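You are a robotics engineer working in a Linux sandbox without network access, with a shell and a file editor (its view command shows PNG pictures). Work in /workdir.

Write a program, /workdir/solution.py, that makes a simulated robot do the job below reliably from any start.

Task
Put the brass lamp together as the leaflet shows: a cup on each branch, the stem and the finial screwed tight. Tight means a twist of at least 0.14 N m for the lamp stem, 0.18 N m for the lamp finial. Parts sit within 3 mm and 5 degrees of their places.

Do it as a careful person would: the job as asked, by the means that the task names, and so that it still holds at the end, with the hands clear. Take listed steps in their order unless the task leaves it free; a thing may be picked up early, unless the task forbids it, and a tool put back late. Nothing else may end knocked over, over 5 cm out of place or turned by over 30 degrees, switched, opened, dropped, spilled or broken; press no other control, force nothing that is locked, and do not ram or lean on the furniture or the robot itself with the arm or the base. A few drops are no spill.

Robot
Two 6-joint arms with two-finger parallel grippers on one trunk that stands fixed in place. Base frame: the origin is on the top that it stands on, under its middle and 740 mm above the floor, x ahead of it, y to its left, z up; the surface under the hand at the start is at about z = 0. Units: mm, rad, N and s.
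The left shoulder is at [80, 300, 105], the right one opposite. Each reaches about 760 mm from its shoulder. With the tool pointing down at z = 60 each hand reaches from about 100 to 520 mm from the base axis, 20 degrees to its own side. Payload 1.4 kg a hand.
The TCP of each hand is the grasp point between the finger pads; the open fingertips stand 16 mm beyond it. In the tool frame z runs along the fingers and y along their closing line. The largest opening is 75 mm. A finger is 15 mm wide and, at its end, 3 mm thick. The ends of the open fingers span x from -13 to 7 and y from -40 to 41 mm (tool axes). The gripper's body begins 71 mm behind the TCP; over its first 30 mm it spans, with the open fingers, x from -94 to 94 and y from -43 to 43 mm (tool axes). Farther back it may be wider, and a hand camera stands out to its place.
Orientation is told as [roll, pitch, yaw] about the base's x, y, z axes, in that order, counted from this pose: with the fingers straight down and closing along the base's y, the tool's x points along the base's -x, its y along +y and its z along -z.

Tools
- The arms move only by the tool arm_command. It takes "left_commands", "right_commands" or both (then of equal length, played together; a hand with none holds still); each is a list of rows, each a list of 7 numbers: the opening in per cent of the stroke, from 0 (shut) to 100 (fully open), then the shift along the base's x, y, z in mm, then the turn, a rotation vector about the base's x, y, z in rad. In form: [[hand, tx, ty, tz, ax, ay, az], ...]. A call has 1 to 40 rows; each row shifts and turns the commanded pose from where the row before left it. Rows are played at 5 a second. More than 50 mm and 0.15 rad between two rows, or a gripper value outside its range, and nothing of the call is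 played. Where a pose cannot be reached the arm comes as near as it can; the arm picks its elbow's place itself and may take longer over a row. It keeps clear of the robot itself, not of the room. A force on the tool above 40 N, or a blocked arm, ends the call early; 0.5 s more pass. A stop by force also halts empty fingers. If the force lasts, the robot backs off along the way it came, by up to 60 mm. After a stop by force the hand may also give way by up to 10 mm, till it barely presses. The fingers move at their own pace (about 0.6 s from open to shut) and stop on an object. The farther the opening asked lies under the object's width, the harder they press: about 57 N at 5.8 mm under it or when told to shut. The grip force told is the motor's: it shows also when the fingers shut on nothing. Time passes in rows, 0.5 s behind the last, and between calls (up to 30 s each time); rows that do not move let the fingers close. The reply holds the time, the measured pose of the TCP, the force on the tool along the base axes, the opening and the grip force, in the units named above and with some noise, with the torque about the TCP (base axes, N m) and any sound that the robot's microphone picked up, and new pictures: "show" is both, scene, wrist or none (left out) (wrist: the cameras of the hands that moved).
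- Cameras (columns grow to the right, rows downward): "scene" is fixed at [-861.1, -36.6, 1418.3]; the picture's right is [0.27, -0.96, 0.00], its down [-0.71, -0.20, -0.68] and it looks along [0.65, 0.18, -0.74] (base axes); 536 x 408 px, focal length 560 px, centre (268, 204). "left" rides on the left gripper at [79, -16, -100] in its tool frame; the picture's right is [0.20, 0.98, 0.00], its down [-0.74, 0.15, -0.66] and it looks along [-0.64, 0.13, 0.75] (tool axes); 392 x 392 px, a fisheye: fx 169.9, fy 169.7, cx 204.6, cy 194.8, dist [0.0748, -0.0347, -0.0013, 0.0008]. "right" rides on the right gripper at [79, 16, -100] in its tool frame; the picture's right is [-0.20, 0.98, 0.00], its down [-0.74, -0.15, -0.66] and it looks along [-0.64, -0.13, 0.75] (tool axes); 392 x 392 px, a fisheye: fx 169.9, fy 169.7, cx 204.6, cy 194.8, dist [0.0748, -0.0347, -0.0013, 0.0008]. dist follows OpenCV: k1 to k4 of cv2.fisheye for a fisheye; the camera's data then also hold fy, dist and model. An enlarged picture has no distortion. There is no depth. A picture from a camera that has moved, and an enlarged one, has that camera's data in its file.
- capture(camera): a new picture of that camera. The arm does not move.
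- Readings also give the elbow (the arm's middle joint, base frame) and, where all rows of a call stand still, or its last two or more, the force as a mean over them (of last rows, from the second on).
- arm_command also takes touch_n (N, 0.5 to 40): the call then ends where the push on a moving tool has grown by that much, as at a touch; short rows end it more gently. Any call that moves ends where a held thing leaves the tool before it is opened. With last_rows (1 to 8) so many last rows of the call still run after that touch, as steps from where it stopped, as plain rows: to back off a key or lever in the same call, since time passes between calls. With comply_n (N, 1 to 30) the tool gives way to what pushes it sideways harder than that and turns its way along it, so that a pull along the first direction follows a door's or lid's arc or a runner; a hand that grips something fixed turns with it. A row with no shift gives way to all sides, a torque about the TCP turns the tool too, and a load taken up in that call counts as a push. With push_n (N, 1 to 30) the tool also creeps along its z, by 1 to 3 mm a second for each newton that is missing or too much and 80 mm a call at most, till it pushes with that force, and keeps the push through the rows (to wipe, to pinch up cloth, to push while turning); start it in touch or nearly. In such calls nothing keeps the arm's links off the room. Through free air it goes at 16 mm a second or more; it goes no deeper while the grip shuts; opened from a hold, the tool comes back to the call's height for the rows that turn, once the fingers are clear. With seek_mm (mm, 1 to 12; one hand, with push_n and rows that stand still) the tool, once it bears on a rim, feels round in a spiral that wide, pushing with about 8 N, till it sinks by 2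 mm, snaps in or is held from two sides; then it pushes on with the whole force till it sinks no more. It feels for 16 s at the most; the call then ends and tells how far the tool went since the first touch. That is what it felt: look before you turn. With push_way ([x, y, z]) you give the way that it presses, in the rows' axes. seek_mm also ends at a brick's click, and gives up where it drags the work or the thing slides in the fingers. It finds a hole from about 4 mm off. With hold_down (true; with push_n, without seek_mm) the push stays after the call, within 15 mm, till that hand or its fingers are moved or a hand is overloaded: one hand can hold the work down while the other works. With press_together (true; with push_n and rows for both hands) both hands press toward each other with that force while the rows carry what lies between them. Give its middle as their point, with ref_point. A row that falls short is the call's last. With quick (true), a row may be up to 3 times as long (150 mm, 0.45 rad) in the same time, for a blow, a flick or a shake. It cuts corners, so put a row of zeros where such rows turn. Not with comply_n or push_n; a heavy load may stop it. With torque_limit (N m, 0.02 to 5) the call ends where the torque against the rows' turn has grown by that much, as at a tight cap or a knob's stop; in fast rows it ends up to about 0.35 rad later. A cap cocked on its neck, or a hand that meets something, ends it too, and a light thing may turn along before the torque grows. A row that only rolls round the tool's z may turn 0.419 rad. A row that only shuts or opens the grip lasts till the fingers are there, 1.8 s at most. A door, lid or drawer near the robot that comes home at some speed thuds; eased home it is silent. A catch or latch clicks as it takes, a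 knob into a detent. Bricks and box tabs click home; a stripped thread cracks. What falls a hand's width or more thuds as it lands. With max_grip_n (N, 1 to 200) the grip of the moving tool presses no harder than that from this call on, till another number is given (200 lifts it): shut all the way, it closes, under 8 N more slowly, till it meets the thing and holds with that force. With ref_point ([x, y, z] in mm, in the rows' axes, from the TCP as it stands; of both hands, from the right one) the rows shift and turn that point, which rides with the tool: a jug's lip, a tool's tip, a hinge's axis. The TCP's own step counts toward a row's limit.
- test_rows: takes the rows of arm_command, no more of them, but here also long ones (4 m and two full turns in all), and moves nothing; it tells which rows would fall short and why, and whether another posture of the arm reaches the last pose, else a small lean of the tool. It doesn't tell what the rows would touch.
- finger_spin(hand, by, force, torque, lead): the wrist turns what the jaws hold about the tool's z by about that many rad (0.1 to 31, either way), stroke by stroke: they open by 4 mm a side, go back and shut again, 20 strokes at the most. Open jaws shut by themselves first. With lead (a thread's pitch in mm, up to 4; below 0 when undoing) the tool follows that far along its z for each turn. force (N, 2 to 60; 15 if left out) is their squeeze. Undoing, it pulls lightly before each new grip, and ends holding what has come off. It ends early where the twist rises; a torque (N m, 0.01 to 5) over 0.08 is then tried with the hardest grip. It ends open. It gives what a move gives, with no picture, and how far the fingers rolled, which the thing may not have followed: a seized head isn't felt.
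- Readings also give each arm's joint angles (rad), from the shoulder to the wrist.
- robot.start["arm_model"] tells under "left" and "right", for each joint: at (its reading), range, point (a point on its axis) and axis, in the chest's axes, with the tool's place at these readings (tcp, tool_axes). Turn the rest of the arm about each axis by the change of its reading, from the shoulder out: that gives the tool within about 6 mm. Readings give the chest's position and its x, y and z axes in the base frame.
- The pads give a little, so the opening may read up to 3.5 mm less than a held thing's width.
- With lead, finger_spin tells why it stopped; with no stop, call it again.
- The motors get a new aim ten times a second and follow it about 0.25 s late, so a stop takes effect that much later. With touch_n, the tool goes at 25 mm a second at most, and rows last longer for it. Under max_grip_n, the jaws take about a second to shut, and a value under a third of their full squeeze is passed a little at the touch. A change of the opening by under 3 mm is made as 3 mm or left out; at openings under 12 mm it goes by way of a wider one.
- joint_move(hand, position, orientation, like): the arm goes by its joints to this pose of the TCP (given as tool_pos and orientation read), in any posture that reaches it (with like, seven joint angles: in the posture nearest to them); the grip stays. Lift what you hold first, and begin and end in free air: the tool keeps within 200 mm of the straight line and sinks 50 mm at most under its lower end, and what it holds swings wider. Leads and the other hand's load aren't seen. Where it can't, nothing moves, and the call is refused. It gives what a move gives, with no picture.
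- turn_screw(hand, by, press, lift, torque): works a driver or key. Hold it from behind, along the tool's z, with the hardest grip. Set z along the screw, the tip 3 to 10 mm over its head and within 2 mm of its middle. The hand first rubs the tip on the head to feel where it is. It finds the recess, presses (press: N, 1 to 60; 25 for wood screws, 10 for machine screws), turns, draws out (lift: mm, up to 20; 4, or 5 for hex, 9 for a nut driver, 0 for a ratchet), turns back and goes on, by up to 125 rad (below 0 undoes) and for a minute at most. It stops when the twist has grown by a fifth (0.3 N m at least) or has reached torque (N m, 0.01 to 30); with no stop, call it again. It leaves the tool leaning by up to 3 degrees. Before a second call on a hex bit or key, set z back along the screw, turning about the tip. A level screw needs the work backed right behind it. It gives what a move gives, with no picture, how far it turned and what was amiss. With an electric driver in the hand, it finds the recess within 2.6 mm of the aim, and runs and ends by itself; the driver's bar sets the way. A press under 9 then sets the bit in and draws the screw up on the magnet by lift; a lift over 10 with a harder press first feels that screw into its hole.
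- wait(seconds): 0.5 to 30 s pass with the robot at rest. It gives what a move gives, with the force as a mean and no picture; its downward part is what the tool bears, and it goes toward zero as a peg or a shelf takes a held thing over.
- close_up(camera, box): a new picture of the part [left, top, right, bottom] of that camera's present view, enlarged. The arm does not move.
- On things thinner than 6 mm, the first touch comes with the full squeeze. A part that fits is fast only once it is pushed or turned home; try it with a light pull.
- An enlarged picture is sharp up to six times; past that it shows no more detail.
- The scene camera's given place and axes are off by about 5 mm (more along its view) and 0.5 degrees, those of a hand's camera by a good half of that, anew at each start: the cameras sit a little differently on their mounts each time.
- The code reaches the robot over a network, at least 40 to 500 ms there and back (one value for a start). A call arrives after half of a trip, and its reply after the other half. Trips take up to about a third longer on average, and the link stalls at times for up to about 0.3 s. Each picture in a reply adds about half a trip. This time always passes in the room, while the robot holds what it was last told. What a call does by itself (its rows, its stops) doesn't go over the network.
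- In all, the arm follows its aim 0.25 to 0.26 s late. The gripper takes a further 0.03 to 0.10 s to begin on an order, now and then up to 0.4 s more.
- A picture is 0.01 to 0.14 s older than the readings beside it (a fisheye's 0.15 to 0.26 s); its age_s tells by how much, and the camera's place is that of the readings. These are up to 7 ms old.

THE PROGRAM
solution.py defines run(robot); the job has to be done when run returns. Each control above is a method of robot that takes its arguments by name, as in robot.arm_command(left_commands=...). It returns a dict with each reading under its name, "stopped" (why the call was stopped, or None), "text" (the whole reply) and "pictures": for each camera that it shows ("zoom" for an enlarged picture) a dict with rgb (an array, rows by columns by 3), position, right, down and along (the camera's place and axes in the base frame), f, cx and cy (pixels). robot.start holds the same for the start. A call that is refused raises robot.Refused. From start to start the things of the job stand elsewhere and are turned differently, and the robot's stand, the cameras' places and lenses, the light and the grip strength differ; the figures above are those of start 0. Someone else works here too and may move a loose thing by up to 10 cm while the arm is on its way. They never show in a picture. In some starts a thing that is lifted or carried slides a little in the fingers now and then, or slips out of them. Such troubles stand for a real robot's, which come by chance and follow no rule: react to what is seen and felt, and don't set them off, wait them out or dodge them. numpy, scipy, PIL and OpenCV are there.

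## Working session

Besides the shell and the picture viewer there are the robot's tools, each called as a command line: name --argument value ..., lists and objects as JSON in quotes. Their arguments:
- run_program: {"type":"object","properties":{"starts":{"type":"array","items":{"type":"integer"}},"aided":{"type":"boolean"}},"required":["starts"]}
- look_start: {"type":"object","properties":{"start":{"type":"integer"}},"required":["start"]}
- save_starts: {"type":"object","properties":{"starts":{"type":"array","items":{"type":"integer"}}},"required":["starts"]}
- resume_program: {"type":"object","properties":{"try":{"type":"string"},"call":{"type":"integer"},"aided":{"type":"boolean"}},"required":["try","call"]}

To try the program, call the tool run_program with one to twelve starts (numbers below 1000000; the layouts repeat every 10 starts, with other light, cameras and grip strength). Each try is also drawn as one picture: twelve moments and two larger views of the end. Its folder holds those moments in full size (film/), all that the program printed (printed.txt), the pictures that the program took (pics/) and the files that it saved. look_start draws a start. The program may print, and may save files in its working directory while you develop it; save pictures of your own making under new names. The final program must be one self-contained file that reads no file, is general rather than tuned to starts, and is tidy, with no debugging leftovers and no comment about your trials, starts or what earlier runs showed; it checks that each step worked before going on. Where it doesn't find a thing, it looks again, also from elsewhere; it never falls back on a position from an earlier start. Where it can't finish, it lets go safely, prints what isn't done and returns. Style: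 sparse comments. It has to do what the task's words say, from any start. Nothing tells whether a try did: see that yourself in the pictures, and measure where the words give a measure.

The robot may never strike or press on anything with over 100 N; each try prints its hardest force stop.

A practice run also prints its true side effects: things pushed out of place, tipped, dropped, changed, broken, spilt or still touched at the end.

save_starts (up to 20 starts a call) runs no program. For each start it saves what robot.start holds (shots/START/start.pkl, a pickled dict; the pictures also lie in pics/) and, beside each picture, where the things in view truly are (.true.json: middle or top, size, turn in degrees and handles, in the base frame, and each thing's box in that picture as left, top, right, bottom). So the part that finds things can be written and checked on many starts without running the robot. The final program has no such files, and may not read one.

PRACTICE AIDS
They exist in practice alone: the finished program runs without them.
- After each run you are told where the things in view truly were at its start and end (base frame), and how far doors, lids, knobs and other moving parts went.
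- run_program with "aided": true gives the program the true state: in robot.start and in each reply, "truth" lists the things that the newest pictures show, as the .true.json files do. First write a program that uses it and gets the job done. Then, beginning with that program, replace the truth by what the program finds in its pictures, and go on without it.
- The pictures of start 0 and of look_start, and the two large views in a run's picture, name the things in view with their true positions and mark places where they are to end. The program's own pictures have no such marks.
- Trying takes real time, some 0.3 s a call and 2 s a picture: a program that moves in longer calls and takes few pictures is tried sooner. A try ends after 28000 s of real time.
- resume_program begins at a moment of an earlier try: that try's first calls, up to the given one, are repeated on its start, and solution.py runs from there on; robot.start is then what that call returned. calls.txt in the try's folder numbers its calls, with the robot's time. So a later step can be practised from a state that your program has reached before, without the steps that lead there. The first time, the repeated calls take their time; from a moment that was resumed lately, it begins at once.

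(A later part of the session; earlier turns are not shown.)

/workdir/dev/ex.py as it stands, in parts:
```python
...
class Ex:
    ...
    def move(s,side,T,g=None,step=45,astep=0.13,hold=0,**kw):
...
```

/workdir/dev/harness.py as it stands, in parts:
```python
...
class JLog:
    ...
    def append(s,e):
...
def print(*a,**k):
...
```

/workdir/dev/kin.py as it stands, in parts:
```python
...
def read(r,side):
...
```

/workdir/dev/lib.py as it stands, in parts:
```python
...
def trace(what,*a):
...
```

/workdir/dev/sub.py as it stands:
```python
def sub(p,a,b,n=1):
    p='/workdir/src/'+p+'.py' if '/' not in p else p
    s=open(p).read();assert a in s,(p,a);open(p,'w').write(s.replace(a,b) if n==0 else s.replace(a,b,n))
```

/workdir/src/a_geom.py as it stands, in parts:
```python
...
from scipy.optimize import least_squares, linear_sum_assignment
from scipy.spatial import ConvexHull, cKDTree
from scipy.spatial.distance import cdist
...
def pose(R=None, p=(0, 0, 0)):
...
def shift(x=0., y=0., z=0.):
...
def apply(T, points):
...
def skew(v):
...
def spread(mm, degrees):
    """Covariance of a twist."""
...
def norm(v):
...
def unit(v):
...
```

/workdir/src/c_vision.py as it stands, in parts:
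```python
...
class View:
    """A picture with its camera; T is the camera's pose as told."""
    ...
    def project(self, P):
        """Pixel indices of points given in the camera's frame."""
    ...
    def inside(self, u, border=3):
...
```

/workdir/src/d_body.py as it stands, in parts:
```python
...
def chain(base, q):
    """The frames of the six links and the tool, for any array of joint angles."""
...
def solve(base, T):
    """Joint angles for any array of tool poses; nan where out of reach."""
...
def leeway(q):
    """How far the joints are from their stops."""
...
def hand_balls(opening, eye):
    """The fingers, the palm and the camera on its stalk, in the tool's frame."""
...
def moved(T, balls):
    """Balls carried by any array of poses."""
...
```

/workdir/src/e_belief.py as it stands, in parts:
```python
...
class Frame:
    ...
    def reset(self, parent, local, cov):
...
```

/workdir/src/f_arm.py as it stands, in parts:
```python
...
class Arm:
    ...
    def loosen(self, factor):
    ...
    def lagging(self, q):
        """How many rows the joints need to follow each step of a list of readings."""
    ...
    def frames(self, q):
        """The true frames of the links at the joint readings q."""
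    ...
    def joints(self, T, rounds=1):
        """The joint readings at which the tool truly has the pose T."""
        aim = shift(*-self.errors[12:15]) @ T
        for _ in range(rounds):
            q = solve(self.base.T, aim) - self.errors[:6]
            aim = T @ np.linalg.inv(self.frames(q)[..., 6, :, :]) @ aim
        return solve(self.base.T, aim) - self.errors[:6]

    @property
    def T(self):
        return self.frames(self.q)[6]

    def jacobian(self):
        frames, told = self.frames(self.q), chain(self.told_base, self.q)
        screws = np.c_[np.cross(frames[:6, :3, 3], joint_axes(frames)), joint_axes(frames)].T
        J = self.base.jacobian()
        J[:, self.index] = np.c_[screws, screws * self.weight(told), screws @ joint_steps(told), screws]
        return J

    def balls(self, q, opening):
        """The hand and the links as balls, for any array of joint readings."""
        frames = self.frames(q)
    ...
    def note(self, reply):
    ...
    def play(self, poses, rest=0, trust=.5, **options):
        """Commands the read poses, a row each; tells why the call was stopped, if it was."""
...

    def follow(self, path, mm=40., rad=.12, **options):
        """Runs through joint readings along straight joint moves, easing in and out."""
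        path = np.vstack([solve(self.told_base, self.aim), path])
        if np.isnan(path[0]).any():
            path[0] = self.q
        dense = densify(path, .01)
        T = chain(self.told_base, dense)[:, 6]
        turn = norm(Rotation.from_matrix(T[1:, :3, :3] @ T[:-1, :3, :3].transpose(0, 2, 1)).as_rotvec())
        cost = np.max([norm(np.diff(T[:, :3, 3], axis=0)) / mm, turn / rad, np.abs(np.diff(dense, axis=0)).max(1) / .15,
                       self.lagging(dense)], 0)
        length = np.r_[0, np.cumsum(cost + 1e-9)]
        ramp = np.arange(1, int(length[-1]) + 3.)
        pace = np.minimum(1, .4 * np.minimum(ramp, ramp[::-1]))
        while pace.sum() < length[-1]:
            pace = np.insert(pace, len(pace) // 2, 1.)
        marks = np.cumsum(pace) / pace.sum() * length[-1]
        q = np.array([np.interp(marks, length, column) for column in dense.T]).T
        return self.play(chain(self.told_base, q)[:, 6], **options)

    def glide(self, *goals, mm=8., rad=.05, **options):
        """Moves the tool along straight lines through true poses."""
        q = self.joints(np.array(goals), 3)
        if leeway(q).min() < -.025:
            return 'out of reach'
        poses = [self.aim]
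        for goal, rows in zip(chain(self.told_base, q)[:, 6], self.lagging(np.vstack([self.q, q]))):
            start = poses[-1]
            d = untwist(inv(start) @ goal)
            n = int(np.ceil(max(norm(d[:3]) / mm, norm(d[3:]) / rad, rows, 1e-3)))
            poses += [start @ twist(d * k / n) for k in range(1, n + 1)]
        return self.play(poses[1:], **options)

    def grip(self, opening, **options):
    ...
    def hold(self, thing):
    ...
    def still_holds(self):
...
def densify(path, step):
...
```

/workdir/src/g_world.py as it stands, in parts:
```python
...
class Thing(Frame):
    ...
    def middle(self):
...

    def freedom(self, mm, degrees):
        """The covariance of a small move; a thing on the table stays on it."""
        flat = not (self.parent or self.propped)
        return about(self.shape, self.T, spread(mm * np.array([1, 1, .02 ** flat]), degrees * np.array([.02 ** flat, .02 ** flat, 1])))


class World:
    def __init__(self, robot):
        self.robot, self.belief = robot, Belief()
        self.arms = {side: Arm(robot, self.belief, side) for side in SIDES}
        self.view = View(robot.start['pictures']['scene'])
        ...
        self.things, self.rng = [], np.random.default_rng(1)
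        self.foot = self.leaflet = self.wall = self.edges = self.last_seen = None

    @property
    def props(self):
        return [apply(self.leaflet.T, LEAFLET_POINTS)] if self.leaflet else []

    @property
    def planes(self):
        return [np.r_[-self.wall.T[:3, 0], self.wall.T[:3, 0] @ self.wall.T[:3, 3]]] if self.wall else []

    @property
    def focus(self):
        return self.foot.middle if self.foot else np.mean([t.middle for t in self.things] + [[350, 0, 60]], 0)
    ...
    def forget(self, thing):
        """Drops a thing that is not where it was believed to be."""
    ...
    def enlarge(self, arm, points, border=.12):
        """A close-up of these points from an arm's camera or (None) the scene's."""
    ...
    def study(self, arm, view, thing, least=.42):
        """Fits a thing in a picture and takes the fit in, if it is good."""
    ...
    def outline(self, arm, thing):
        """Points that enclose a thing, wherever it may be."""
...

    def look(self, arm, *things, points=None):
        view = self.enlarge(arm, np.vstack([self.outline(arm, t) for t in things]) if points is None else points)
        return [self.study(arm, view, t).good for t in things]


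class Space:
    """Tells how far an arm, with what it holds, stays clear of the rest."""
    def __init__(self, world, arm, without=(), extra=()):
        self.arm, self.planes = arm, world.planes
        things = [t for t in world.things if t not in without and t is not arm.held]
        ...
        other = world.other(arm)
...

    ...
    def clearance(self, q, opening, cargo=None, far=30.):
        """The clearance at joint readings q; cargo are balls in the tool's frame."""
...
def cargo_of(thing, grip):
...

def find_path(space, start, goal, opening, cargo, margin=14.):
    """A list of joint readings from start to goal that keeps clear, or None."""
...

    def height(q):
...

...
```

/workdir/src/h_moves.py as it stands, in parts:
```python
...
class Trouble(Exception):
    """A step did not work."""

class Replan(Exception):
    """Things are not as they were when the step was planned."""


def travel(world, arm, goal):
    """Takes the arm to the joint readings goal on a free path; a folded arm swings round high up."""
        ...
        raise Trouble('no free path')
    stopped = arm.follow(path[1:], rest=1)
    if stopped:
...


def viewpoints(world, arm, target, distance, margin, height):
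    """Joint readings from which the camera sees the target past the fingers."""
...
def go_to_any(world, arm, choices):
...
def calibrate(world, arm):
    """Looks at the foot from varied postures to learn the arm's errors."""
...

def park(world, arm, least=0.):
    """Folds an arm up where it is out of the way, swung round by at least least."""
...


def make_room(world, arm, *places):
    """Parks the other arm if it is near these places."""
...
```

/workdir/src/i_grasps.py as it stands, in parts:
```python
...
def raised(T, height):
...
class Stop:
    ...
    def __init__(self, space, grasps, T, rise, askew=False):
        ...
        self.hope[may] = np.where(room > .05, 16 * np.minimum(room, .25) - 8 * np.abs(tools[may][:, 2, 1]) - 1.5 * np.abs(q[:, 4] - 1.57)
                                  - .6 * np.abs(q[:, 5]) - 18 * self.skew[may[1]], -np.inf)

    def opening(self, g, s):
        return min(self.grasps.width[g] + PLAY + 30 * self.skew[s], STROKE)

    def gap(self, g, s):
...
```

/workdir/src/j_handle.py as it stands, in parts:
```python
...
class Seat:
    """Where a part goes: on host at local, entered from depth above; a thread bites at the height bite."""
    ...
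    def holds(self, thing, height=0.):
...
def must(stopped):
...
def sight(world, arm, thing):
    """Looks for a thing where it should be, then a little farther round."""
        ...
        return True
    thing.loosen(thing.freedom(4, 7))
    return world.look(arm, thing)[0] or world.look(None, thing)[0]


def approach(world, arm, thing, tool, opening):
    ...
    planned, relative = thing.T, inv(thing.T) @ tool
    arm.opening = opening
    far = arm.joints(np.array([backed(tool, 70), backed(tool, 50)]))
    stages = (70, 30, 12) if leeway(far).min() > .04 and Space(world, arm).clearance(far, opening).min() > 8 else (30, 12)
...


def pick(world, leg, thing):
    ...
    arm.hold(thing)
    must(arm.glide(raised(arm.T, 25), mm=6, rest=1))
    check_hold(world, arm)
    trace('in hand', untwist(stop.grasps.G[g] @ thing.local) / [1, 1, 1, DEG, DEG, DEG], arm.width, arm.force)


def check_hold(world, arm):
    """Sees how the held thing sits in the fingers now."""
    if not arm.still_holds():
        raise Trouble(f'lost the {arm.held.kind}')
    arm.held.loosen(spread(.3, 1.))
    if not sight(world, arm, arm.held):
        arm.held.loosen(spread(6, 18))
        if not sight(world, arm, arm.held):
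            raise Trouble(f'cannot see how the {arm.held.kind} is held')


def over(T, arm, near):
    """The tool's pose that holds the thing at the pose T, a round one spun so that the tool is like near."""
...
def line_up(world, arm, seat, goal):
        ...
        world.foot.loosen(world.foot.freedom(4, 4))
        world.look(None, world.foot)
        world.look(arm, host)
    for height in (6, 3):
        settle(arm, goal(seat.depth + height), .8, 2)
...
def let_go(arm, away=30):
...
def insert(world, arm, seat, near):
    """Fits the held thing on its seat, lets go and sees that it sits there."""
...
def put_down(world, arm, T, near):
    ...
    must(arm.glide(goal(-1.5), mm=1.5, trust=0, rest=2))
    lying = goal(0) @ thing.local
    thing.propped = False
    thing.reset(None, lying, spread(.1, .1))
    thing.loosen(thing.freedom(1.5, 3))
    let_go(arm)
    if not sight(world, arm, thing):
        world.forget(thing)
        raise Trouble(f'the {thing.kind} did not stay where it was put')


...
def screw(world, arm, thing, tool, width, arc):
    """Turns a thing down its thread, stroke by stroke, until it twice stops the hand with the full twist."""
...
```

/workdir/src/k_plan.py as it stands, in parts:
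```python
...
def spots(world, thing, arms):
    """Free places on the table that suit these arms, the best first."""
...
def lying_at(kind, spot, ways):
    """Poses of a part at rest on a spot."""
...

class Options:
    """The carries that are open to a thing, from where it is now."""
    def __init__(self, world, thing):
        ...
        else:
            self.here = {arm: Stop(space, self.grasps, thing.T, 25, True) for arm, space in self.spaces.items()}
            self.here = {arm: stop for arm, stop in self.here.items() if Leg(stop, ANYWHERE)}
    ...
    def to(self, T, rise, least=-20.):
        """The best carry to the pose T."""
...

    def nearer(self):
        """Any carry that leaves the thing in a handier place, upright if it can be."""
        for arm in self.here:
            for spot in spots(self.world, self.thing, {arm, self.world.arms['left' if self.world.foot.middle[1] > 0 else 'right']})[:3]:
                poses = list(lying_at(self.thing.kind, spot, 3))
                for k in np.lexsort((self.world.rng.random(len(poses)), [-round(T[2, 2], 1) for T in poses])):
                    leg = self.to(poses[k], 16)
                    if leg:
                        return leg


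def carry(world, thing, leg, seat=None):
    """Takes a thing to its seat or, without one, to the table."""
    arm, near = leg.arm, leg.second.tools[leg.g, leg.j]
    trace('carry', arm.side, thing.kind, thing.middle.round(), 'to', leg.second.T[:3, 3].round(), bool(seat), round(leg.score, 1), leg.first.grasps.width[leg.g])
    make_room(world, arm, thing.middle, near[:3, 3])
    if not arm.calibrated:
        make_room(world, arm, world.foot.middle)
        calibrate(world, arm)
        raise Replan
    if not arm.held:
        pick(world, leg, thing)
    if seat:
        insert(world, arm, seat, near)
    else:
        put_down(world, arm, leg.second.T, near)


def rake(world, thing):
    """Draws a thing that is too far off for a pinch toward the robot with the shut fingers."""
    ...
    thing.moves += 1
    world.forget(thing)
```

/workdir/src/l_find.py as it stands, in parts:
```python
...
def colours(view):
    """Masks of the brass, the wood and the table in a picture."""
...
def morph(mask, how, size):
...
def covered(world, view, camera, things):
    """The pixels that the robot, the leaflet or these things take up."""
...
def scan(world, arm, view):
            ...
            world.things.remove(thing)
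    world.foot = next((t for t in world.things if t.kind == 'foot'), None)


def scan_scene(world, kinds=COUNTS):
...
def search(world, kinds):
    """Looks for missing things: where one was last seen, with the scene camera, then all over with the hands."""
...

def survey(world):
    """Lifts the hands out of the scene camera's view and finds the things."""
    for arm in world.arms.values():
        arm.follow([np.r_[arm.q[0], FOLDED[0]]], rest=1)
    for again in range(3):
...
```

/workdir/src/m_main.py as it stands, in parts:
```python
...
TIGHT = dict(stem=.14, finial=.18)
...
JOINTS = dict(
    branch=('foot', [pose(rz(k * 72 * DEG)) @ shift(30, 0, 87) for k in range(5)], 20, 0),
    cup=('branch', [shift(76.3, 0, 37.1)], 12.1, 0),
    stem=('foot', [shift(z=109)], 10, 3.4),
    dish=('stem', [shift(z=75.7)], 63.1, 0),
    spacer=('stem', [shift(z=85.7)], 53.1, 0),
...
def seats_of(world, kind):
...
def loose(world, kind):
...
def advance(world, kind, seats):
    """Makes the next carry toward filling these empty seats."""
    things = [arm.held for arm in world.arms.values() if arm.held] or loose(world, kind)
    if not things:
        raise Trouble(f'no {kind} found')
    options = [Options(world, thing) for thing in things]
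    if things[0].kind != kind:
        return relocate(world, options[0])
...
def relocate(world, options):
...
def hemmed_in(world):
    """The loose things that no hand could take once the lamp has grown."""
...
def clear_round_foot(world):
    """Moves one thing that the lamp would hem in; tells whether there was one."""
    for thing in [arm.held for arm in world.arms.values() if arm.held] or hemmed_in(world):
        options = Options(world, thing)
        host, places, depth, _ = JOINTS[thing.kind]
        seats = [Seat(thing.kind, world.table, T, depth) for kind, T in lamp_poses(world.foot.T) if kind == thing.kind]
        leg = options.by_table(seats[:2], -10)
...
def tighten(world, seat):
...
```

```bash
cd /workdir/dev; export OMP_NUM_THREADS=1; grep -v " sees " ../runs/017_start48/trace.txt | awk -F'[# ]' '$2>=585' | head -30; cat > /tmp/e2.py <<'EOF'
s=open('/workdir/src/g_world.py').read()
s=s[:s.index('def find_path')]+'''def waypoints(arm, ends, rng):
    """Joint readings above, behind and between the two ends of a move."""
    poses = []
    for _ in range(260):
        share = rng.choice([0, 1, rng.random()])
        T = arm.frames(ends[0] + share * (ends[1] - ends[0]))[6]
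        out, size = unit((T[:3, 3] - arm.base.T[:3, 3]) * [1, 1, 0]), rng.uniform(.1, 1)
        turn = rot(np.cross(out, EZ) * rng.uniform(0, size) + rng.normal(size=3) * .15 * size)
        step = EZ * rng.uniform(100, 240) - out * rng.uniform(-40, 160) + rng.normal(size=3) * 50
        poses.append(pose(turn @ T[:3, :3], T[:3, 3] + size * step))
    for T in arm.frames(ends)[:, 6]:
        poses += [shift(*d * way) @ T for d in (20, 45, 80) for way in (EZ, -T[:3, 2], unit(EZ - T[:3, 2]))]
    lifted = [q + [0, -back, back - up, up / 2, 0, 0] for q in ends for back, up in ((.15, .1), (.3, .25), (.55, .45))]
    stray = ends[rng.integers(2, size=60)] + rng.normal(size=(60, 6)) * [.4, .3, .3, .4, .3, .5] - [0, .3, 0, 0, 0, 0]
    q = np.vstack([arm.joints(np.array(poses), 0), np.clip(np.vstack([lifted, stray]), LOW + .05, HIGH - .05)])
    return q[leeway(q) > .02]


def find_path(space, start, goal, opening, cargo):
    """A list of joint readings from start to goal that keeps clear, or None."""
    ends, rng = np.array([start, goal]), np.random.default_rng()

    def height(q):
        balls = moved(space.arm.frames(q)[:, 6], hand_balls(opening, space.arm.mount[:3, 3]))
        return (balls[..., 2] - balls[..., 3]).min(1)

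    tight, low = space.clearance(ends, opening, cargo) - .5, height(ends) - 2

    def usable(q, margin):
        away = np.abs(q[:, None] - ends).max(2)
        need = np.minimum((tight + 3 * margin * np.maximum(away - .03, 0)).min(1), margin)
        floor = np.minimum((low + 12 * margin * np.maximum(away - .12, 0)).min(1), 62)
        return (height(q) >= floor) & (space.clearance(q, opening, cargo, margin) >= need)

    def free(a, b, margin):
        q = densify(np.array([a, b]), .035)
        return all(usable(q[k::4], margin).all() for k in (2, 0, 1, 3) if k < len(q))

    if free(start, goal, 14):
        return [start, goal]
    for margin in (14, 8):
        q = waypoints(space.arm, ends, rng)
        q = np.vstack([ends] + [part[usable(part, margin + 3)] for part in np.array_split(q, 8)])
        cost = norm((q[:, None] - q) * [1.3, 1.3, 1, .6, .5, .3]) + .12
        cost[0, 1] = cost[1, 0] = np.inf
        checked = set()
        for _ in range(150):
            before, path = dijkstra(cost, indices=0, return_predecessors=True)[1], [1]
            while before[path[0]] >= 0:
                path.insert(0, before[path[0]])
            if path[0] != 0:
                break
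            for a, b in set(zip(path, path[1:])) - checked:
                if not free(q[a], q[b], margin):
                    alike = np.exp(-(norm(q - q[a])[:, None] ** 2 + norm(q - q[b]) ** 2) / .2)
                    cost += .25 * (alike + alike.T)
                    cost[a, b] = cost[b, a] = np.inf
                    break
                checked.add((a, b))
            else:
                return list(q[path])
'''
open('/workdir/src/g_world.py','w').write(s)
from sub import sub
sub('a_geom','from scipy.spatial import ConvexHull','from scipy.sparse.csgraph import dijkstra\nfrom scipy.spatial import ConvexHull')
EOF
PYTHONPATH=. python /tmp/e2.py; cat > conv.py <<'EOF'
from harness import *
from builtins import print
def load_old(run,n):
    w=pickle.load(open('/workdir/runs/%s/ck%d.pkl'%(run,n),'rb'))
    for a in w.arms.values():
        e=a.errors
        if len(e)==18:a.errors=np.r_[e[:12],0,0,0,e[12:]]
    return w
EOF
cat > /tmp/t2.py <<'EOF'
import sys;sys.path.insert(0,'/workdir/dev')
from conv import *
w=load_old('017_start48',595)
a=w.arms['left'];print(a.q,a.held and a.held.kind)
o=Options(w,a.held);seat=seats_of(w,'dish')[0];leg=o.to(seat.T,seat.depth+16);near=leg.second.tools[leg.g,leg.j]
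goal=a.joints(over(raised(seat.T,seat.depth+16),a,near));print(goal,leg.score)
sp=Space(w,a);cargo=cargo_of(a.held,a.held.local)
print(sp.clearance(np.array([a.q,goal]),a.width,cargo))
for k in range(6):
    t0=time.time();p=find_path(sp,a.q,goal,a.width,cargo);print('%.1fs'%(time.time()-t0),p and len(p))
    if p:
        d=densify(np.array(p),.03);print('  len',norm(np.diff(np.array(p),axis=0)).sum(),sp.clearance(d,a.width,cargo).round()[::3],a.frames(d)[::3,6,2,3].round())
EOF
python /tmp/t2.py
```

```text
#586 --- checkpoint 586 t=814 cpu=124
#586 scores [[20.0]]
#586 carry left dish [515. 268.   5.] to [339. 214. 184.] True 20.3 59
#593 gripped dish 59 56.5 50.5
#595 in hand [-0.71 -0.14  0.23 -0.21 -0.4   0.  ] 56.5 [ 0.5 -0.2 -2.4]
#595 Trouble: no free path
#595 --- checkpoint 595 t=832 cpu=129
#595 scores [[24.0]]
#595 carry left dish [509. 268.  25.] to [339. 214. 184.] True 23.9 56.5
#595 Trouble: no free path
#595 --- checkpoint 595 t=832 cpu=131
#595 scores [[24.0]]
#595 carry left dish [509. 268.  25.] to [339. 214. 184.] True 23.9 56.5
#595 Trouble: no free path
#595 --- checkpoint 595 t=832 cpu=133
#595 scores [[24.0]]
#595 carry left dish [509. 268.  25.] to [339. 214. 184.] True 23.9 56.5
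#595 Trouble: no free path
#595 --- checkpoint 595 t=832 cpu=135
#595 scores [[24.0]]
#595 carry left dish [509. 268.  25.] to [339. 214. 184.] True 23.9 56.5
#595 Trouble: no free path
#595 --- checkpoint 595 t=832 cpu=137
#595 scores [[24.0]]
#595 carry left dish [509. 268.  25.] to [339. 214. 184.] True 23.9 56.5
#595 Trouble: no free path
#595 --- checkpoint 595 t=832 cpu=139
#595 scores [[24.0]]
#595 carry left dish [509. 268.  25.] to [339. 214. 184.] True 23.9 56.5
#595 Trouble: no free path
[-0.06  0.26  1.97  0.16  1.53 -0.04] dish
[-0.3  -0.27  1.49  1.15  1.58  0.03] 23.917277617536705
[ 8.62 16.63]
3.1s 4
  len 2.8524818512983154 [ 9. 11. 15. 20. 27. 30. 30. 30. 30. 30. 30. 30. 30. 30. 30. 30. 30. 30. 30. 30. 24. 22. 28. 30. 30. 30. 28. 19. 17.] [ 39.  51.  65.  81.  98. 116. 185. 259. 336. 412. 404. 395. 387. 378. 369. 361. 353. 345. 337. 329. 322. 316. 309. 303. 298. 293. 289. 285. 283.]
1.3s 4
  len 3.329871538138934 [ 9. 12. 22. 30. 30. 30. 30. 30. 30. 30. 30. 30. 30. 30. 30. 30. 30. 30. 30. 30. 30. 30. 29. 15. 15.] [ 39.  53.  70.  89. 110. 132. 151. 165. 178. 192. 206. 220. 234. 248. 262. 275. 279. 279. 278. 278. 278. 279. 279. 280. 281.]
0.7s 4
  len 2.5153295368045376 [ 9. 12. 28. 30. 29. 24. 30. 30. 30. 30. 30. 30. 30. 30. 30. 24. 26. 30. 30. 30. 26. 18. 17.] [ 39.  64.  93. 125. 162. 201. 241. 281. 321. 361. 353. 345. 338. 331. 323. 316. 310. 304. 298. 293. 289. 285. 282.]
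0.7s 4
  len 2.89463582161188 [ 9. 14. 24. 29. 25. 18. 16. 23. 30. 30. 30. 30. 30. 30. 30. 30. 30. 30. 30. 30. 30. 30. 30. 30. 30. 30. 30. 30. 24. 18.] [ 39.  60.  85. 112. 141. 172. 204. 238. 272. 307. 313. 320. 326. 332. 337. 343. 349. 355. 360. 365. 371. 364. 351. 339. 328. 318. 308. 299. 291. 284.]
3.0s 4
  len 2.4876409873480325 [ 9. 12. 19. 27. 25. 28. 26. 30. 30. 30. 30. 30. 30. 30. 30. 30. 30. 30. 28. 11. 17.] [ 39.  52.  68.  86. 106. 131. 158. 185. 212. 224. 230. 235. 240. 245. 251. 256. 261. 266. 272. 277. 282.]
3.8s None
```

```bash
cd /workdir/dev; export OMP_NUM_THREADS=1; cat > /tmp/e3.py <<'EOF'
from sub import sub
sub('g_world','''        cost = norm((q[:, None] - q) * [1.3, 1.3, 1, .6, .5, .3]) + .12
''','''        cost, excess = norm((q[:, None] - q) * [1.3, 1.3, 1, .6, .5, .3]), np.maximum(height(q) - low.max() - 30, 0)
        cost = cost + .4 * cost ** 2 + .1 + .002 * (excess[:, None] + excess)
''')
sub('g_world','''                    cost += .25 * (alike + alike.T)''','''                    cost += .3 * (alike + alike.T)''')
sub('g_world','''                return list(q[path])
''','''                for k in path[1:-1]:
                    if free(q[path[path.index(k) - 1]], q[path[path.index(k) + 1]], margin + 2):
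                        path.remove(k)
                return list(q[path])
''')
s=open('/workdir/src/f_arm.py').read()
a=s.index('    def follow(');b=s.index('    def glide(')
s=s[:a]+'''    def paced(self, start, goal, mm):
        """The read poses of a straight joint move, a row each, easing in and out."""
        dense = densify(np.array([start, goal]), .01)
        T = chain(self.told_base, dense)[:, 6]
        turn = norm(Rotation.from_matrix(T[1:, :3, :3] @ T[:-1, :3, :3].transpose(0, 2, 1)).as_rotvec())
        cost = np.max([norm(np.diff(T[:, :3, 3], axis=0)) / mm, turn / .12, np.abs(np.diff(dense, axis=0)).max(1) / .15,
                       self.lagging(dense)], 0)
        length = np.r_[0, np.cumsum(cost + 1e-9)]
        ramp = np.arange(1, int(length[-1]) + 3.)
        pace = np.minimum(1, .4 * np.minimum(ramp, ramp[::-1]))
        while pace.sum() < length[-1]:
            pace = np.insert(pace, len(pace) // 2, 1.)
        share = np.interp(np.cumsum(pace) / pace.sum() * length[-1], length, np.linspace(0, 1, len(dense)))
        return list(chain(self.told_base, start + share[:, None] * (goal - start))[:, 6])

    def follow(self, path):
        """Runs through a list of joint readings."""
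        start = solve(self.told_base, self.aim)
        path = [self.q if np.isnan(start).any() else start, *path]
        return self.play([T for a, b in zip(path, path[1:]) for T in self.paced(a, b, 26 if self.held else 40)], rest=1)

'''+s[b:]
open('/workdir/src/f_arm.py','w').write(s)
sub('h_moves','arm.follow(path[1:], rest=1)','arm.follow(path[1:])')
sub('l_find','arm.follow([np.r_[arm.q[0], FOLDED[0]]], rest=1)','arm.follow([np.r_[arm.q[0], FOLDED[0]]])')
EOF
PYTHONPATH=. python /tmp/e3.py; sed -i 's/range(6)/range(10)/; s/,sp.clearance(d,a.width,cargo).round()\[::3\],a.frames(d)\[::3,6,2,3\].round()/,sp.clearance(d,a.width,cargo)[8:].min(),a.frames(d)[:,6,2,3].max()/' /tmp/t2.py; python /tmp/t2.py
```

```text
[-0.06  0.26  1.97  0.16  1.53 -0.04] dish
[-0.3  -0.27  1.49  1.15  1.58  0.03] 23.917277617536705
[ 8.62 16.63]
0.9s 4
  len 2.7665339877965147 16.627476244157034 373.4585467056925
4.5s None
1.9s 4
  len 2.2450581067627673 16.54528711351266 329.2327514275603
1.0s 4
  len 3.937821386703909 16.627476244157034 388.0413859113863
3.1s 4
  len 2.380123445057122 15.462736311461022 300.2579605070853
3.0s 4
  len 2.9132756267331947 16.627476244157034 313.9734562128083
1.2s 4
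  len 2.5916774388916 16.627476244157034 421.8770285187852
3.6s 4
  len 2.360357091527523 11.698262893215055 364.0059682839192
4.2s None
3.1s 4
  len 2.4413368397109 11.467348039576386 292.0073197544773
```

```bash
cd /workdir/dev; export OMP_NUM_THREADS=1; cat > /tmp/t3.py <<'EOF'
import sys;sys.path.insert(0,'/workdir/dev')
from conv import *
w=load_old('017_start48',595)
a=w.arms['left']
o=Options(w,a.held);seat=seats_of(w,'dish')[0];leg=o.to(seat.T,seat.depth+16);near=leg.second.tools[leg.g,leg.j]
goal=a.joints(over(raised(seat.T,seat.depth+16),a,near))
sp=Space(w,a);cargo=cargo_of(a.held,a.held.local)
print(a.T, w.foot.middle, w.leaflet.T[:3,3])
for t in w.things:print(t.kind,t.middle.round(),end='; ')
q=waypoints(a,np.array([a.q,goal]),np.random.default_rng(0))
c=sp.clearance(q,a.width,cargo);T=a.frames(q)[:,6]
print(len(q),(c>17).sum())
for k in np.argsort(norm(q-a.q))[:40]:print(T[k,:3,3].round(),(q[k]-a.q).round(2),c[k].round(),sp.clearance(densify(np.array([a.q,q[k]]),.035),a.width,cargo).round()[:12])
EOF
python /tmp/t3.py
```

```text
[[ -0.77   0.15   0.62 505.09]
 [  0.12   0.99  -0.09 268.22]
 [ -0.63   0.    -0.78  38.57]
 [  0.     0.     0.     1.  ]] [339.27 214.62  59.4 ] [477.46  79.61  -0.  ]
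branch [353. 145. 112.]; rack [481. 457.  13.]; finial [268. 434.  12.]; branch [278. 180. 112.]; foot [339. 215.  59.]; bowl [270.  56.  11.]; stem [339. 214. 178.]; cup [446. 202. 138.]; cup [384. 312. 139.]; cup [260. 287. 138.]; spacer [273. 306.  11.]; branch [369. 279. 112.]; branch [287. 262. 112.]; dish [509. 268.  25.]; branch [409. 206. 112.]; cup [360. 110. 138.]; cup [245. 161. 138.]; 323 174
[490. 270.  48.] [ 0.   -0.06  0.02  0.05 -0.   -0.  ] -3.0 [ 9.  4. -3.]
[496. 269.  51.] [ 0.   -0.04 -0.01  0.07 -0.   -0.  ] -0.0 [ 9.  5.  3. -0.]
[510. 256.  45.] [-0.03  0.   -0.02 -0.    0.03  0.07] -3.0 [ 9.  3. -3.]
[503. 268.  52.] [ 0.   -0.02 -0.05  0.08  0.   -0.  ] -2.0 [ 9.  6.  2. -2.]
[499. 257.  47.] [-0.03 -0.06  0.07 -0.06  0.01  0.03] -2.0 [ 9.  3. -2.]
[486. 269.  75.] [ 0.   -0.15  0.05  0.05  0.    0.  ] -6.0 [ 9.  4.  1. -2. -6. -6.]
[498. 272.  63.] [ 0.03 -0.11  0.08 -0.06 -0.07 -0.01] -3.0 [ 9.  7.  4.  0. -3.]
[539. 246.  69.] [-0.05  0.04 -0.14  0.01  0.03  0.08] 10.0 [ 9.  6.  5.  7. 10.]
[490. 256.  72.] [-0.05 -0.14  0.06  0.    0.06  0.04] -13.0 [  9.   1.  -6. -12. -13.]
[475. 272.  68.] [ 0.01 -0.14  0.03  0.12 -0.   -0.01] -3.0 [ 9.  3. -4. -5. -3.]
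[488. 271.  75.] [ 0.   -0.1  -0.04  0.16 -0.   -0.  ] -8.0 [ 9.  4. -1. -6. -8. -8.]
[519. 253.  56.] [-0.04 -0.05  0.06 -0.16  0.04  0.07] 3.0 [9. 7. 6. 5. 4. 3.]
[507. 298.  71.] [ 0.09 -0.1   0.06 -0.06 -0.08 -0.09] -7.0 [ 9.  3. -3. -7.]
[510. 279.  50.] [ 0.04 -0.07  0.1  -0.16 -0.04 -0.01] 10.0 [ 9. 11. 11. 11. 10. 10.]
[496. 278.  47.] [ 0.03 -0.09  0.13 -0.12 -0.04 -0.02] 1.0 [ 9. 10.  7.  4.  1.]
[496. 269.  74.] [-0.02 -0.15  0.1  -0.07  0.06  0.05] -8.0 [ 9.  4.  0. -3. -6. -8.]
[503. 268.  77.] [ 0.   -0.04 -0.12  0.18  0.   -0.  ] -15.0 [  9.   6.  -0.  -5. -10. -14. -15.]
[469. 273.  70.] [-0.01 -0.18  0.09  0.08  0.03 -0.01] -5.0 [ 9.  4. -0. -5. -6. -7. -5.]
[495. 323.  82.] [ 0.13 -0.16  0.07 -0.03 -0.01 -0.03] -7.0 [ 9.  4. -3. -6. -7. -7.]
[481. 237.  69.] [-0.11 -0.1  -0.02  0.14  0.09  0.07] -16.0 [  9.  -4. -15. -15. -16.]
[473. 261.  82.] [-0.03 -0.21  0.1   0.05  0.04  0.03] -7.0 [ 9.  3. -2. -5. -7. -6. -6. -7.]
[484. 263.  35.] [-0.01 -0.1   0.18 -0.14 -0.    0.02] 3.0 [9. 7. 7. 7. 8. 7. 3.]
[527. 283. 133.] [ 0.04 -0.12 -0.17  0.12  0.01  0.06] -0.0 [ 9. -1. -6. -3.  3. -0.]
[475. 259.  79.] [-0.06 -0.2   0.1   0.03  0.09  0.01] -8.0 [ 9.  2. -3. -7. -9. -8. -8.]
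[476. 287.  76.] [ 0.04 -0.21  0.13 -0.01 -0.02 -0.05] -7.0 [ 9.  5. -2. -7. -7. -4. -7.]
[483. 239. 107.] [-0.09 -0.22  0.02  0.09  0.06  0.04] -14.0 [  9.   1.  -5.  -8. -11. -15. -16. -14.]
[480. 272. 106.] [ 0.   -0.25  0.07  0.06  0.01  0.  ] -1.0 [ 9.  4.  1. -3. -6. -8. -5. -2. -1.]
[500. 276. 102.] [ 0.   -0.22  0.1  -0.09  0.05  0.01] -13.0 [  9.   6.   2.  -2.  -5.  -8. -11. -13.]
[487. 252. 119.] [-0.05 -0.25  0.04  0.05  0.01  0.  ] -10.0 [  9.   3.  -0.  -2.  -4.  -6.  -9. -12. -10.]
[514. 270. 130.] [ 0.03 -0.22  0.04 -0.08 -0.08 -0.06] -5.0 [  9.   4.  -3. -10. -13. -13. -10.  -5.]
[480. 270.  55.] [ 0.01 -0.17  0.19 -0.11 -0.02 -0.02] -6.0 [ 9.  7.  5.  2. -2. -6. -6.]
[482. 280. 106.] [ 0.06 -0.23  0.04  0.08 -0.11 -0.07] -7.0 [ 9.  4. -4. -9. -8. -4. -7. -7.]
[492. 253.  65.] [-0.02 -0.16  0.17 -0.17 -0.04 -0.01] -4.0 [ 9.  6.  3.  0. -2. -4.]
[403. 216. -79.] [-0.13  0.21  0.13  0.08 -0.07  0.05] -107.0 [   9.   -3.  -27.  -48.  -69.  -89. -107.]
[509. 290. 137.] [ 0.1  -0.24  0.03 -0.05 -0.15 -0.05] -10.0 [  9.   2.  -7. -16. -14.  -6.  -9. -10.]
[487. 250.  38.] [-0.02 -0.11  0.2  -0.2  -0.04  0.06] 5.0 [9. 7. 6. 6. 7. 7. 5.]
[470. 270. 124.] [ 0.   -0.3   0.05  0.12  0.    0.  ] 2.0 [ 9.  4. -1. -5. -7. -6. -3. -3. -0.  2.]
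[454. 276.  96.] [ 0.02 -0.24  0.03  0.23 -0.01 -0.01] -2.0 [ 9.  3. -3. -6. -5.  2.  1. -2.]
[507. 301. 184.] [ 0.09 -0.29 -0.11  0.11 -0.03 -0.  ] 3.0 [  9.   0. -11. -14. -10.  -3. -10. -15.  -9.   3.]
[477. 272. 108.] [ 0.01 -0.16 -0.1   0.28 -0.   -0.01] 1.0 [  9.   4.  -2.  -7. -11. -12.  -9.  -6.  -1.   1.]
```

```bash
cd /workdir/dev; export OMP_NUM_THREADS=1; cat > /tmp/e4.py <<'EOF'
from sub import sub
sub('g_world','''    if free(start, goal, 14):
        return [start, goal]
    for margin in (14, 8):
        q = waypoints(space.arm, ends, rng)
        q = np.vstack([ends] + [part[usable(part, margin + 3)] for part in np.array_split(q, 8)])
''','''    def way_out(q):
        for _ in range(9):
            steps = q + unit(rng.normal(size=(40, 6))) * [.07, .07, .09, .14, .14, .14]
            gaps = space.clearance(steps, opening, cargo, 32)
            best = np.argmax(gaps + .1 * np.minimum(height(steps), 90) - 99 * (leeway(steps) < 0))
            yield (q := steps[best])
            if gaps[best] > 30:
                break

    if free(start, goal, 14):
        return [start, goal]
    for margin in (14, 11, 7):
        q = waypoints(space.arm, ends, rng)
        q = np.vstack([ends, *way_out(start), *way_out(goal)] + [part[usable(part, margin + 3)] for part in np.array_split(q, 8)])
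''')
EOF
PYTHONPATH=. python /tmp/e4.py; python /tmp/t2.py
```

```text
[-0.06  0.26  1.97  0.16  1.53 -0.04] dish
[-0.3  -0.27  1.49  1.15  1.58  0.03] 23.917277617536705
[ 8.62 16.63]
1.9s 4
  len 3.6852838087217714 16.627476244157034 465.1299123558137
2.7s 4
  len 2.905866265793157 14.436033172082169 462.8948857911044
2.6s 4
  len 2.8328673859608977 16.29707665076064 304.02758273640745
1.9s 4
  len 1.9967862726193186 16.31977714370436 305.8787344878225
1.8s 4
  len 2.7962927436057683 16.627476244157034 476.49082874488073
2.4s 4
  len 2.6799451208331644 16.24640206285963 388.28871999850617
1.3s 3
  len 3.5411107526965857 14.446474721458229 294.9064806311502
2.5s 4
  len 2.2746667541272814 16.627476244157034 287.48301642119975
1.6s 4
  len 2.1845639711010776 16.627476244157034 439.71903543627394
1.4s 4
  len 2.426301114688778 16.498496556202923 308.1456135628422
```

```bash
cd /workdir/dev; export OMP_NUM_THREADS=1; cat > /tmp/e5.py <<'EOF'
from sub import sub
# world
sub('g_world','''        self.foot = self.leaflet = self.wall = self.edges = self.last_seen = None
''','''        self.leaflet = self.wall = self.edges = self.last_seen = None
        # the tool's pose in the step under way, those at which steps failed, and the failures in a row
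        self.attempt, self.failed, self.setbacks = None, [], 0

    @property
    def foot(self):
        return next((t for t in self.things if t.kind == 'foot'), None)

    @property
    def held(self):
        return [arm.held for arm in self.arms.values() if arm.held]
''')
sub('l_find','''    world.foot = next((t for t in world.things if t.kind == 'foot'), None)
''','')
sub('g_world','''    def look(self, arm, *things, points=None):
        view = self.enlarge(arm, np.vstack([self.outline(arm, t) for t in things]) if points is None else points)
        return [self.study(arm, view, t).good for t in things]
''','''    def look(self, arm, *things, points=None, least=.42):
        view = self.enlarge(arm, np.vstack([self.outline(arm, t) for t in things]) if points is None else points)
        return [self.study(arm, view, t, least).good for t in things]
''')
sub('g_world','self.arm, self.planes = arm, world.planes','self.arm, self.planes, self.failed = arm, world.planes, world.failed')
sub('g_world','''    def freedom(self, mm, degrees):''','''    @property
    def lift(self):
        """How far it must be raised to come free."""
        return JOINTS[self.kind][2] + 12 if isinstance(self.parent, Thing) else 25

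    def freedom(self, mm, degrees):''')
sub('i_grasps','''- 18 * self.skew[may[1]], -np.inf)
''','''- 18 * self.skew[may[1]], -np.inf)
        for F in space.failed:
            alike = np.exp(((tools[..., :3, :3] * F[:3, :3]).sum((-1, -2)) - 3) / .12)
            self.hope -= 6 * alike * (norm(tools[..., :3, 3] - F[:3, 3]) < 30)
''')
sub('h_moves','''

class Replan(Exception):
    """Things are not as they were when the step was planned."""
''','')
sub('h_moves','''def park(world''','''def prepare(world, arm):
    """Calibrates an arm before its first work; tells whether that was due."""
    if arm.calibrated:
        return False
    make_room(world, arm, world.foot.middle)
    calibrate(world, arm)
    return True


def park(world''')
# handling
sub('j_handle','''    thing.loosen(thing.freedom(4, 7))
    return''','''    thing.loosen(thing.freedom(4, 7))
    arm.loosen(8)
    return''')
sub('j_handle','''    arm.opening = opening
    far =''','''    arm.opening, world.attempt = opening, tool
    far =''')
sub('j_handle','''            world.forget(thing)
            raise Trouble(f'the {thing.kind} is not where it was')
        if norm(apply(thing.T, thing.shape.hull) - apply(planned, thing.shape.hull)).max() > 7:
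            raise Replan
''','''            if not thing.seat:
                world.forget(thing)
            raise Trouble(f'the {thing.kind} is not where it was')
        if thing.moved_from(planned) > 7:
            world.attempt = None
            raise Trouble(f'the {thing.kind} has moved')
''')
sub('g_world','''    def freedom(self, mm, degrees):''','''    def moved_from(self, T):
        ends = self.shape.hull if self.kind == 'branch' else self.shape.hull * EZ
        return norm(apply(self.T, ends) - apply(T, ends)).max()

    def freedom(self, mm, degrees):''')
sub('j_handle','must(arm.glide(raised(arm.T, 25), mm=6, rest=1))','must(arm.glide(*[raised(arm.T, stop.rise * k / 4) for k in range(1, 5)], mm=6.5, rest=1))')
sub('j_handle','''    check_hold(world, arm)
    trace('in hand\'''','''    check_hold(world, arm, False)
    trace('in hand\'''')
sub('j_handle','''def check_hold(world, arm):
    """Sees how the held thing sits in the fingers now."""
    if not arm.still_holds():
        raise Trouble(f'lost the {arm.held.kind}')
    arm.held.loosen(spread(.3, 1.))
    if not sight(world, arm, arm.held):
        arm.held.loosen(spread(6, 18))
        if not sight(world, arm, arm.held):
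            raise Trouble(f'cannot see how the {arm.held.kind} is held')
''','''def check_hold(world, arm, strict=True):
    """Sees how the held thing sits in the fingers now."""
    thing = arm.held
    if not arm.still_holds():
        raise Trouble(f'lost the {thing.kind}')
    for mm, degrees in ((.3, 1), (3, 7), (6, 18)):
        thing.loosen(spread(mm, degrees))
        if world.look(arm, thing)[0]:
            return
    if not world.look(None, thing)[0] and strict:
        raise Trouble(f'cannot see how the {thing.kind} is held')
''')
sub('j_handle','''            raise Replan

    usable(0, seat.depth + 16)
    travel(world, arm, arm.joints(goal(seat.depth + 16)))
    check_hold(world, arm)
''','''            raise Trouble(f'the {arm.held.kind} cannot be set down as it is held')

    world.attempt = near
    usable(0, seat.depth + 16)
    travel(world, arm, arm.joints(goal(seat.depth + 16)))
    check_hold(world, arm, seat.host is not world.table)
''')
sub('j_handle','''        world.look(None, world.foot)
        world.look(arm, host)
''','''        if not (world.look(None, world.foot)[0] | world.look(arm, host)[0]):
            raise Trouble(f'cannot see where the {thing.kind} goes')
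''')
sub('j_handle','''    lying = goal(0) @ thing.local
    thing.propped = False
    thing.reset(None, lying, spread(.1, .1))
    thing.loosen(thing.freedom(1.5, 3))
    let_go(arm)
    if not sight(world, arm, thing):
        world.forget(thing)
        raise Trouble(f'the {thing.kind} did not stay where it was put')
''','''    thing.propped = False
    thing.reset(None, goal(0) @ thing.local, spread(.1, .1))
    thing.loosen(thing.freedom(1.5, 3))
    let_go(arm)
    if all(abs(T[2, 2] - rest[2, 2]) > .02 for rest in RESTS[thing.kind]) or not sight(world, arm, thing):
        world.forget(thing)
''')
# planning
sub('k_plan','''class Options:''','''def tipping_at(kind, spot):
    """Poses over a spot from which an upturned part falls onto its side or upright."""
    for drop in (0, 15, 30):
        for tilt in dict(cup=(100, 110), dish=(45, 70)).get(kind, ()):
            for a in range(0, 360, 30):
                R, shape = rz(a * DEG) @ ry(tilt * DEG), SHAPES[kind]
                yield pose(R, spot + np.r_[-(R @ shape.middle)[:2], drop - (shape.hull @ R[2]).min()])


class Options:''')
sub('k_plan','thing.T, 25, True) for arm','thing.T, thing.lift, True) for arm')
s=open('/workdir/src/k_plan.py').read()
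a=s.index('    def nearer(');b=s.index('def rake(')
s=s[:a]+'''    def nearer(self):
        """Any carry that leaves the thing in a handier place, as upright as can be."""
        world, thing = self.world, self.thing
        fitter = min(world.arms.values(), key=lambda a: norm(a.base.T[:3, 3] - world.focus))
        places = [spot for arm in self.here for arms in ({arm, fitter}, {arm}) for spot in spots(world, thing, arms)[:2]]
        poses = [T for spot in np.unique(places, axis=0) for T in lying_at(thing.kind, spot, 3)]
        if thing.T[2, 2] < -.7 or self.holder:
            poses += [T for spot in places[-2:] for T in tipping_at(thing.kind, spot)]
        rank = [-round(T[2, 2], 1) + .03 * apply(T, thing.shape.hull)[:, 2].min() + .01 * world.rng.random() for T in poses]
        return next(filter(None, (self.to(poses[k], 16) for k in np.argsort(rank))), None)


def carry(world, thing, leg, seat=None):
    """Takes a thing to its seat or, without one, to the table."""
    arm, near = leg.arm, leg.second.tools[leg.g, leg.j]
    trace('carry', arm.side, thing.kind, thing.middle.round(), 'to', leg.second.T[:3, 3].round(), bool(seat), round(leg.score, 1), leg.first.grasps.width[leg.g])
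    if prepare(world, arm):
        return
    make_room(world, arm, thing.middle, near[:3, 3])
    if not arm.held:
        pick(world, leg, thing)
    if seat:
        insert(world, arm, seat, near)
    else:
        put_down(world, arm, leg.second.T, near)


'''+s[b:]
open('/workdir/src/k_plan.py','w').write(s)
sub('k_plan','''    if not arm.calibrated:
        make_room(world, arm, world.foot.middle)
        calibrate(world, arm)
    make_room(world, arm, thing.middle)
''','''    if prepare(world, arm):
        return
    make_room(world, arm, thing.middle)
''')
# finding
sub('l_find','''def survey(world):''','''def inspect(world, thing, least=.42):
    """Tells whether the scene camera or, from up to two sides, a hand's camera sees a thing."""
    if world.look(None, thing, least=least + .1)[0]:
        return True
    for arm in [a for a in world.arms.values() if a.calibrated and not a.held and norm(a.base.T[:3, 3] - thing.middle) < 650][:1]:
        make_room(world, arm, thing.middle)
        for far in (0, 1):
            q = viewpoints(world, arm, thing.middle, (170, 300), 25, 80)
            if go_to_any(world, arm, q[np.argsort(np.abs(norm(q - arm.q) - far))]) and world.look(arm, thing, least=least)[0]:
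                return True
    return False


def review(world):
    """Checks that there is brass wherever a part should be; drops those that are gone and looks for them."""
    view = world.view = View(world.robot.capture(camera='scene')['pictures']['scene'])
    brass = morph(colours(view)[0], cv2.MORPH_DILATE, 3)
    robot, gone = morph(covered(world, view, world.camera.T, [])[1], cv2.MORPH_DILATE, 7), []
    for thing in [t for t in world.things if t.kind not in ('rack', 'can') and t not in world.held]:
        u = view.project(apply(inv(world.camera.T) @ thing.T, SURFACE[thing.kind])).round().astype(int)
        x, y = u[view.inside(u)].T
        shown = brass[y, x][~robot[y, x]]
        if len(shown) > .6 * len(u) and shown.mean() < (.7 if thing.kind == 'foot' else .4):
            trace('doubt', thing.kind, thing.middle.round(), shown.mean())
            bears = any(seat.part for seat in thing.seats.values())
            thing.loosen(thing.freedom(*((8, 6) if thing is world.foot else (.3, .5) if thing.seat else (3, 4))))
            if not (inspect(world, thing) if thing.seat else world.look(None, thing)[0]) and not bears:
                world.forget(thing)
                gone.append(thing.kind)
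    scan_scene(world, gone)


def found_on(world, seat):
    """Tells whether a part that was lost has come to rest on this seat."""
    thing = Thing(world.belief, seat.kind, seat.T, spread(0, 0))
    thing.reset(seat.host, seat.local @ shift(z=seat.bite), spread((.5, .5, 1.5), 1))
    world.things.append(thing)
    if inspect(world, thing, .52) and seat.holds(thing, seat.bite):
        thing.seat, seat.part = seat, thing
    else:
        world.things.remove(thing)
    return bool(seat.part)


def survey(world):''')
s=open('/workdir/src/m_main.py').read()
s=s.replace('''    things = [arm.held for arm in world.arms.values() if arm.held] or loose(world, kind)
''','''    things = world.held or loose(world, kind)
''').replace("    if things[0].kind != kind:","    if things[0].kind != kind or world.held and world.setbacks > 3:")
s=s.replace("in [arm.held for arm in world.arms.values() if arm.held] or hemmed_in(world):","in world.held or hemmed_in(world):")
s=s.replace("        host, places, depth, _ = JOINTS[thing.kind]\n        seats = [Seat(thing.kind, world.table, T, depth)","        seats = [Seat(thing.kind, world.table, T, JOINTS[kind][2])")
s=s[:s.index("    if not arm.calibrated:\n        make_room(world, arm, thing.middle)")]+'''    if not prepare(world, arm):
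        screw(world, arm, thing, *grasp)
        seat.done = True


def next_step(world):
    """Does the next thing that the lamp lacks; tells whether there was one."""
    for kind in JOINTS:
        seats = seats_of(world, kind)
        empty = [seat for seat in seats if not seat.part]
        if len(loose(world, kind)) < len(empty):
            near = [seat for seat in empty if world.last_seen is not None and norm(seat.T[:2, 3] - world.last_seen[:2]) < 50]
            if not (any(found_on(world, seat) for seat in near) or search(world, [kind]) or any(found_on(world, seat) for seat in empty)):
                if not loose(world, kind):
                    raise Trouble(f'no {kind} found')
                advance(world, kind, empty)
            return True
        if empty:
            advance(world, kind, empty)
            return True
        if kind in TIGHT and not seats[0].done:
            tighten(world, seats[0])
            return True
    return False


def recover(world):
    """Takes stock after a step has failed, and opens hands that hold nothing."""
    reply = world.robot.wait(seconds=1.5)
    for arm in world.arms.values():
        arm.note(reply)
        if arm.held and not arm.still_holds():
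            world.forget(arm.held)
            world.attempt = None
            arm.hold(None)
        if not arm.held and (arm.opening == 0 or abs(arm.width - arm.opening) > 4):
            arm.grip(min(arm.width + PLAY, STROKE), rest=3)
    if world.attempt is not None:
        world.failed = world.failed[-7:] + [world.attempt]


def keep_at(world, step, most):
    """Repeats a step until it has nothing left to do, or fails time after time."""
    world.setbacks = 0
    for _ in range(most):
        world.attempt = None
        try:
            review(world)
            if not (world.foot or search(world, ['foot'])):
                return
            if not step(world):
                return
            world.setbacks = 0
        except (Trouble, world.robot.Refused) as trouble:
            print('Trouble:', trouble)
            recover(world)
            world.setbacks += 1
            if world.setbacks > 9:
                return


def get_ready(world):
    """Calibrates the arm that is nearer to the foot; tells whether that was due."""
    return prepare(world, min(world.arms.values(), key=lambda a: norm(a.base.T[:3, 3] - world.foot.middle)))


def withdraw(world):
    """Sets down what is still held and folds both arms away."""
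    for arm in world.arms.values():
        for _ in range(3):
            try:
                if arm.held:
                    relocate(world, Options(world, arm.held))
            except Trouble:
                recover(world)
        if arm.held:
            space, cargo = Space(world, arm), cargo_of(arm.held, arm.held.local)
            way = np.array([raised(arm.T, -d) for d in np.arange(0, arm.T[2, 3], 4)])
            arm.glide(*way[:max(1, np.argmin(np.r_[space.clearance(arm.joints(way), arm.width, cargo) > 2, False]))], mm=4)
            world.forget(arm.held)
            let_go(arm)
        park(world, arm)


def lacking(world):
    notes = []
    for kind in JOINTS:
        seats = seats_of(world, kind)
        count = sum(bool(seat.part) for seat in seats)
        if count < COUNTS[kind]:
            notes.append(f'{COUNTS[kind] - count} x {kind} not fitted')
        elif kind in TIGHT and not seats[0].done:
            notes.append(f'{kind} not tight')
    return notes


def assemble(world):
    keep_at(world, next_step, 110)
    withdraw(world)
    if not lacking(world):
        keep_at(world, next_step, 20)
        withdraw(world)


def run(robot):
    world = World(robot)
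    survey(world)
    keep_at(world, get_ready, 4)
    if world.foot:
        search(world, list(JOINTS))
        keep_at(world, clear_round_foot, 20)
        assemble(world)
    notes = lacking(world)
    print('Not done: ' + ', '.join(notes) + '.' if notes else 'The lamp is assembled.')
'''
s=s.replace('''    if not things:
        raise Trouble(f'no {kind} found')
''','')
open('/workdir/src/m_main.py','w').write(s)
EOF
PYTHONPATH=. python /tmp/e5.py; grep -n Replan ../src/*.py; sed -n 25,60p ../src/m_main.py
```

```text
    host, places, depth, bite = JOINTS[kind]
    hosts = [t for t in world.things if t.kind == host and (t.seat or t is world.foot)]
    return [t.seats.setdefault((kind, k), Seat(kind, t, place, depth, bite)) for t in hosts for k, place in enumerate(places)]


def loose(world, kind):
    return [t for t in world.things if t.kind == kind and not t.seat]


def advance(world, kind, seats):
    """Makes the next carry toward filling these empty seats."""
    things = world.held or loose(world, kind)
    options = [Options(world, thing) for thing in things]
    if things[0].kind != kind or world.held and world.setbacks > 3:
        return relocate(world, options[0])
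    legs = [[o.to(seat.T, seat.depth + 16) for seat in seats] for o in options]
    scores = np.array([[leg.score - o.toll(leg.arm) if leg else -30 for leg in row] for o, row in zip(options, legs)])
    i, j = max(zip(*linear_sum_assignment(np.clip(scores, 0, 20) + .01 * scores, maximize=True)), key=lambda pair: scores[pair])
    trace('scores', scores.round().tolist())
    if scores[i, j] < 8 - 8 * things[i].moves:
        i = max(range(len(things)), key=lambda k: bool(options[k].here) + .001 * scores[k].max() - .1 * things[k].moves)
        j = np.argmax(scores[i])
        detour = options[i].by_table(seats, max(scores[i, j] + 4, -10))
        if detour:
            return carry(world, things[i], detour)
    if legs[i][j]:
        return carry(world, things[i], legs[i][j], seats[j])
    relocate(world, options[i])


def relocate(world, options):
    if not options.here:
        return rake(world, options.thing)
    leg = options.nearer()
    if not leg:
        raise Trouble(f'no place for the {options.thing.kind}')
```

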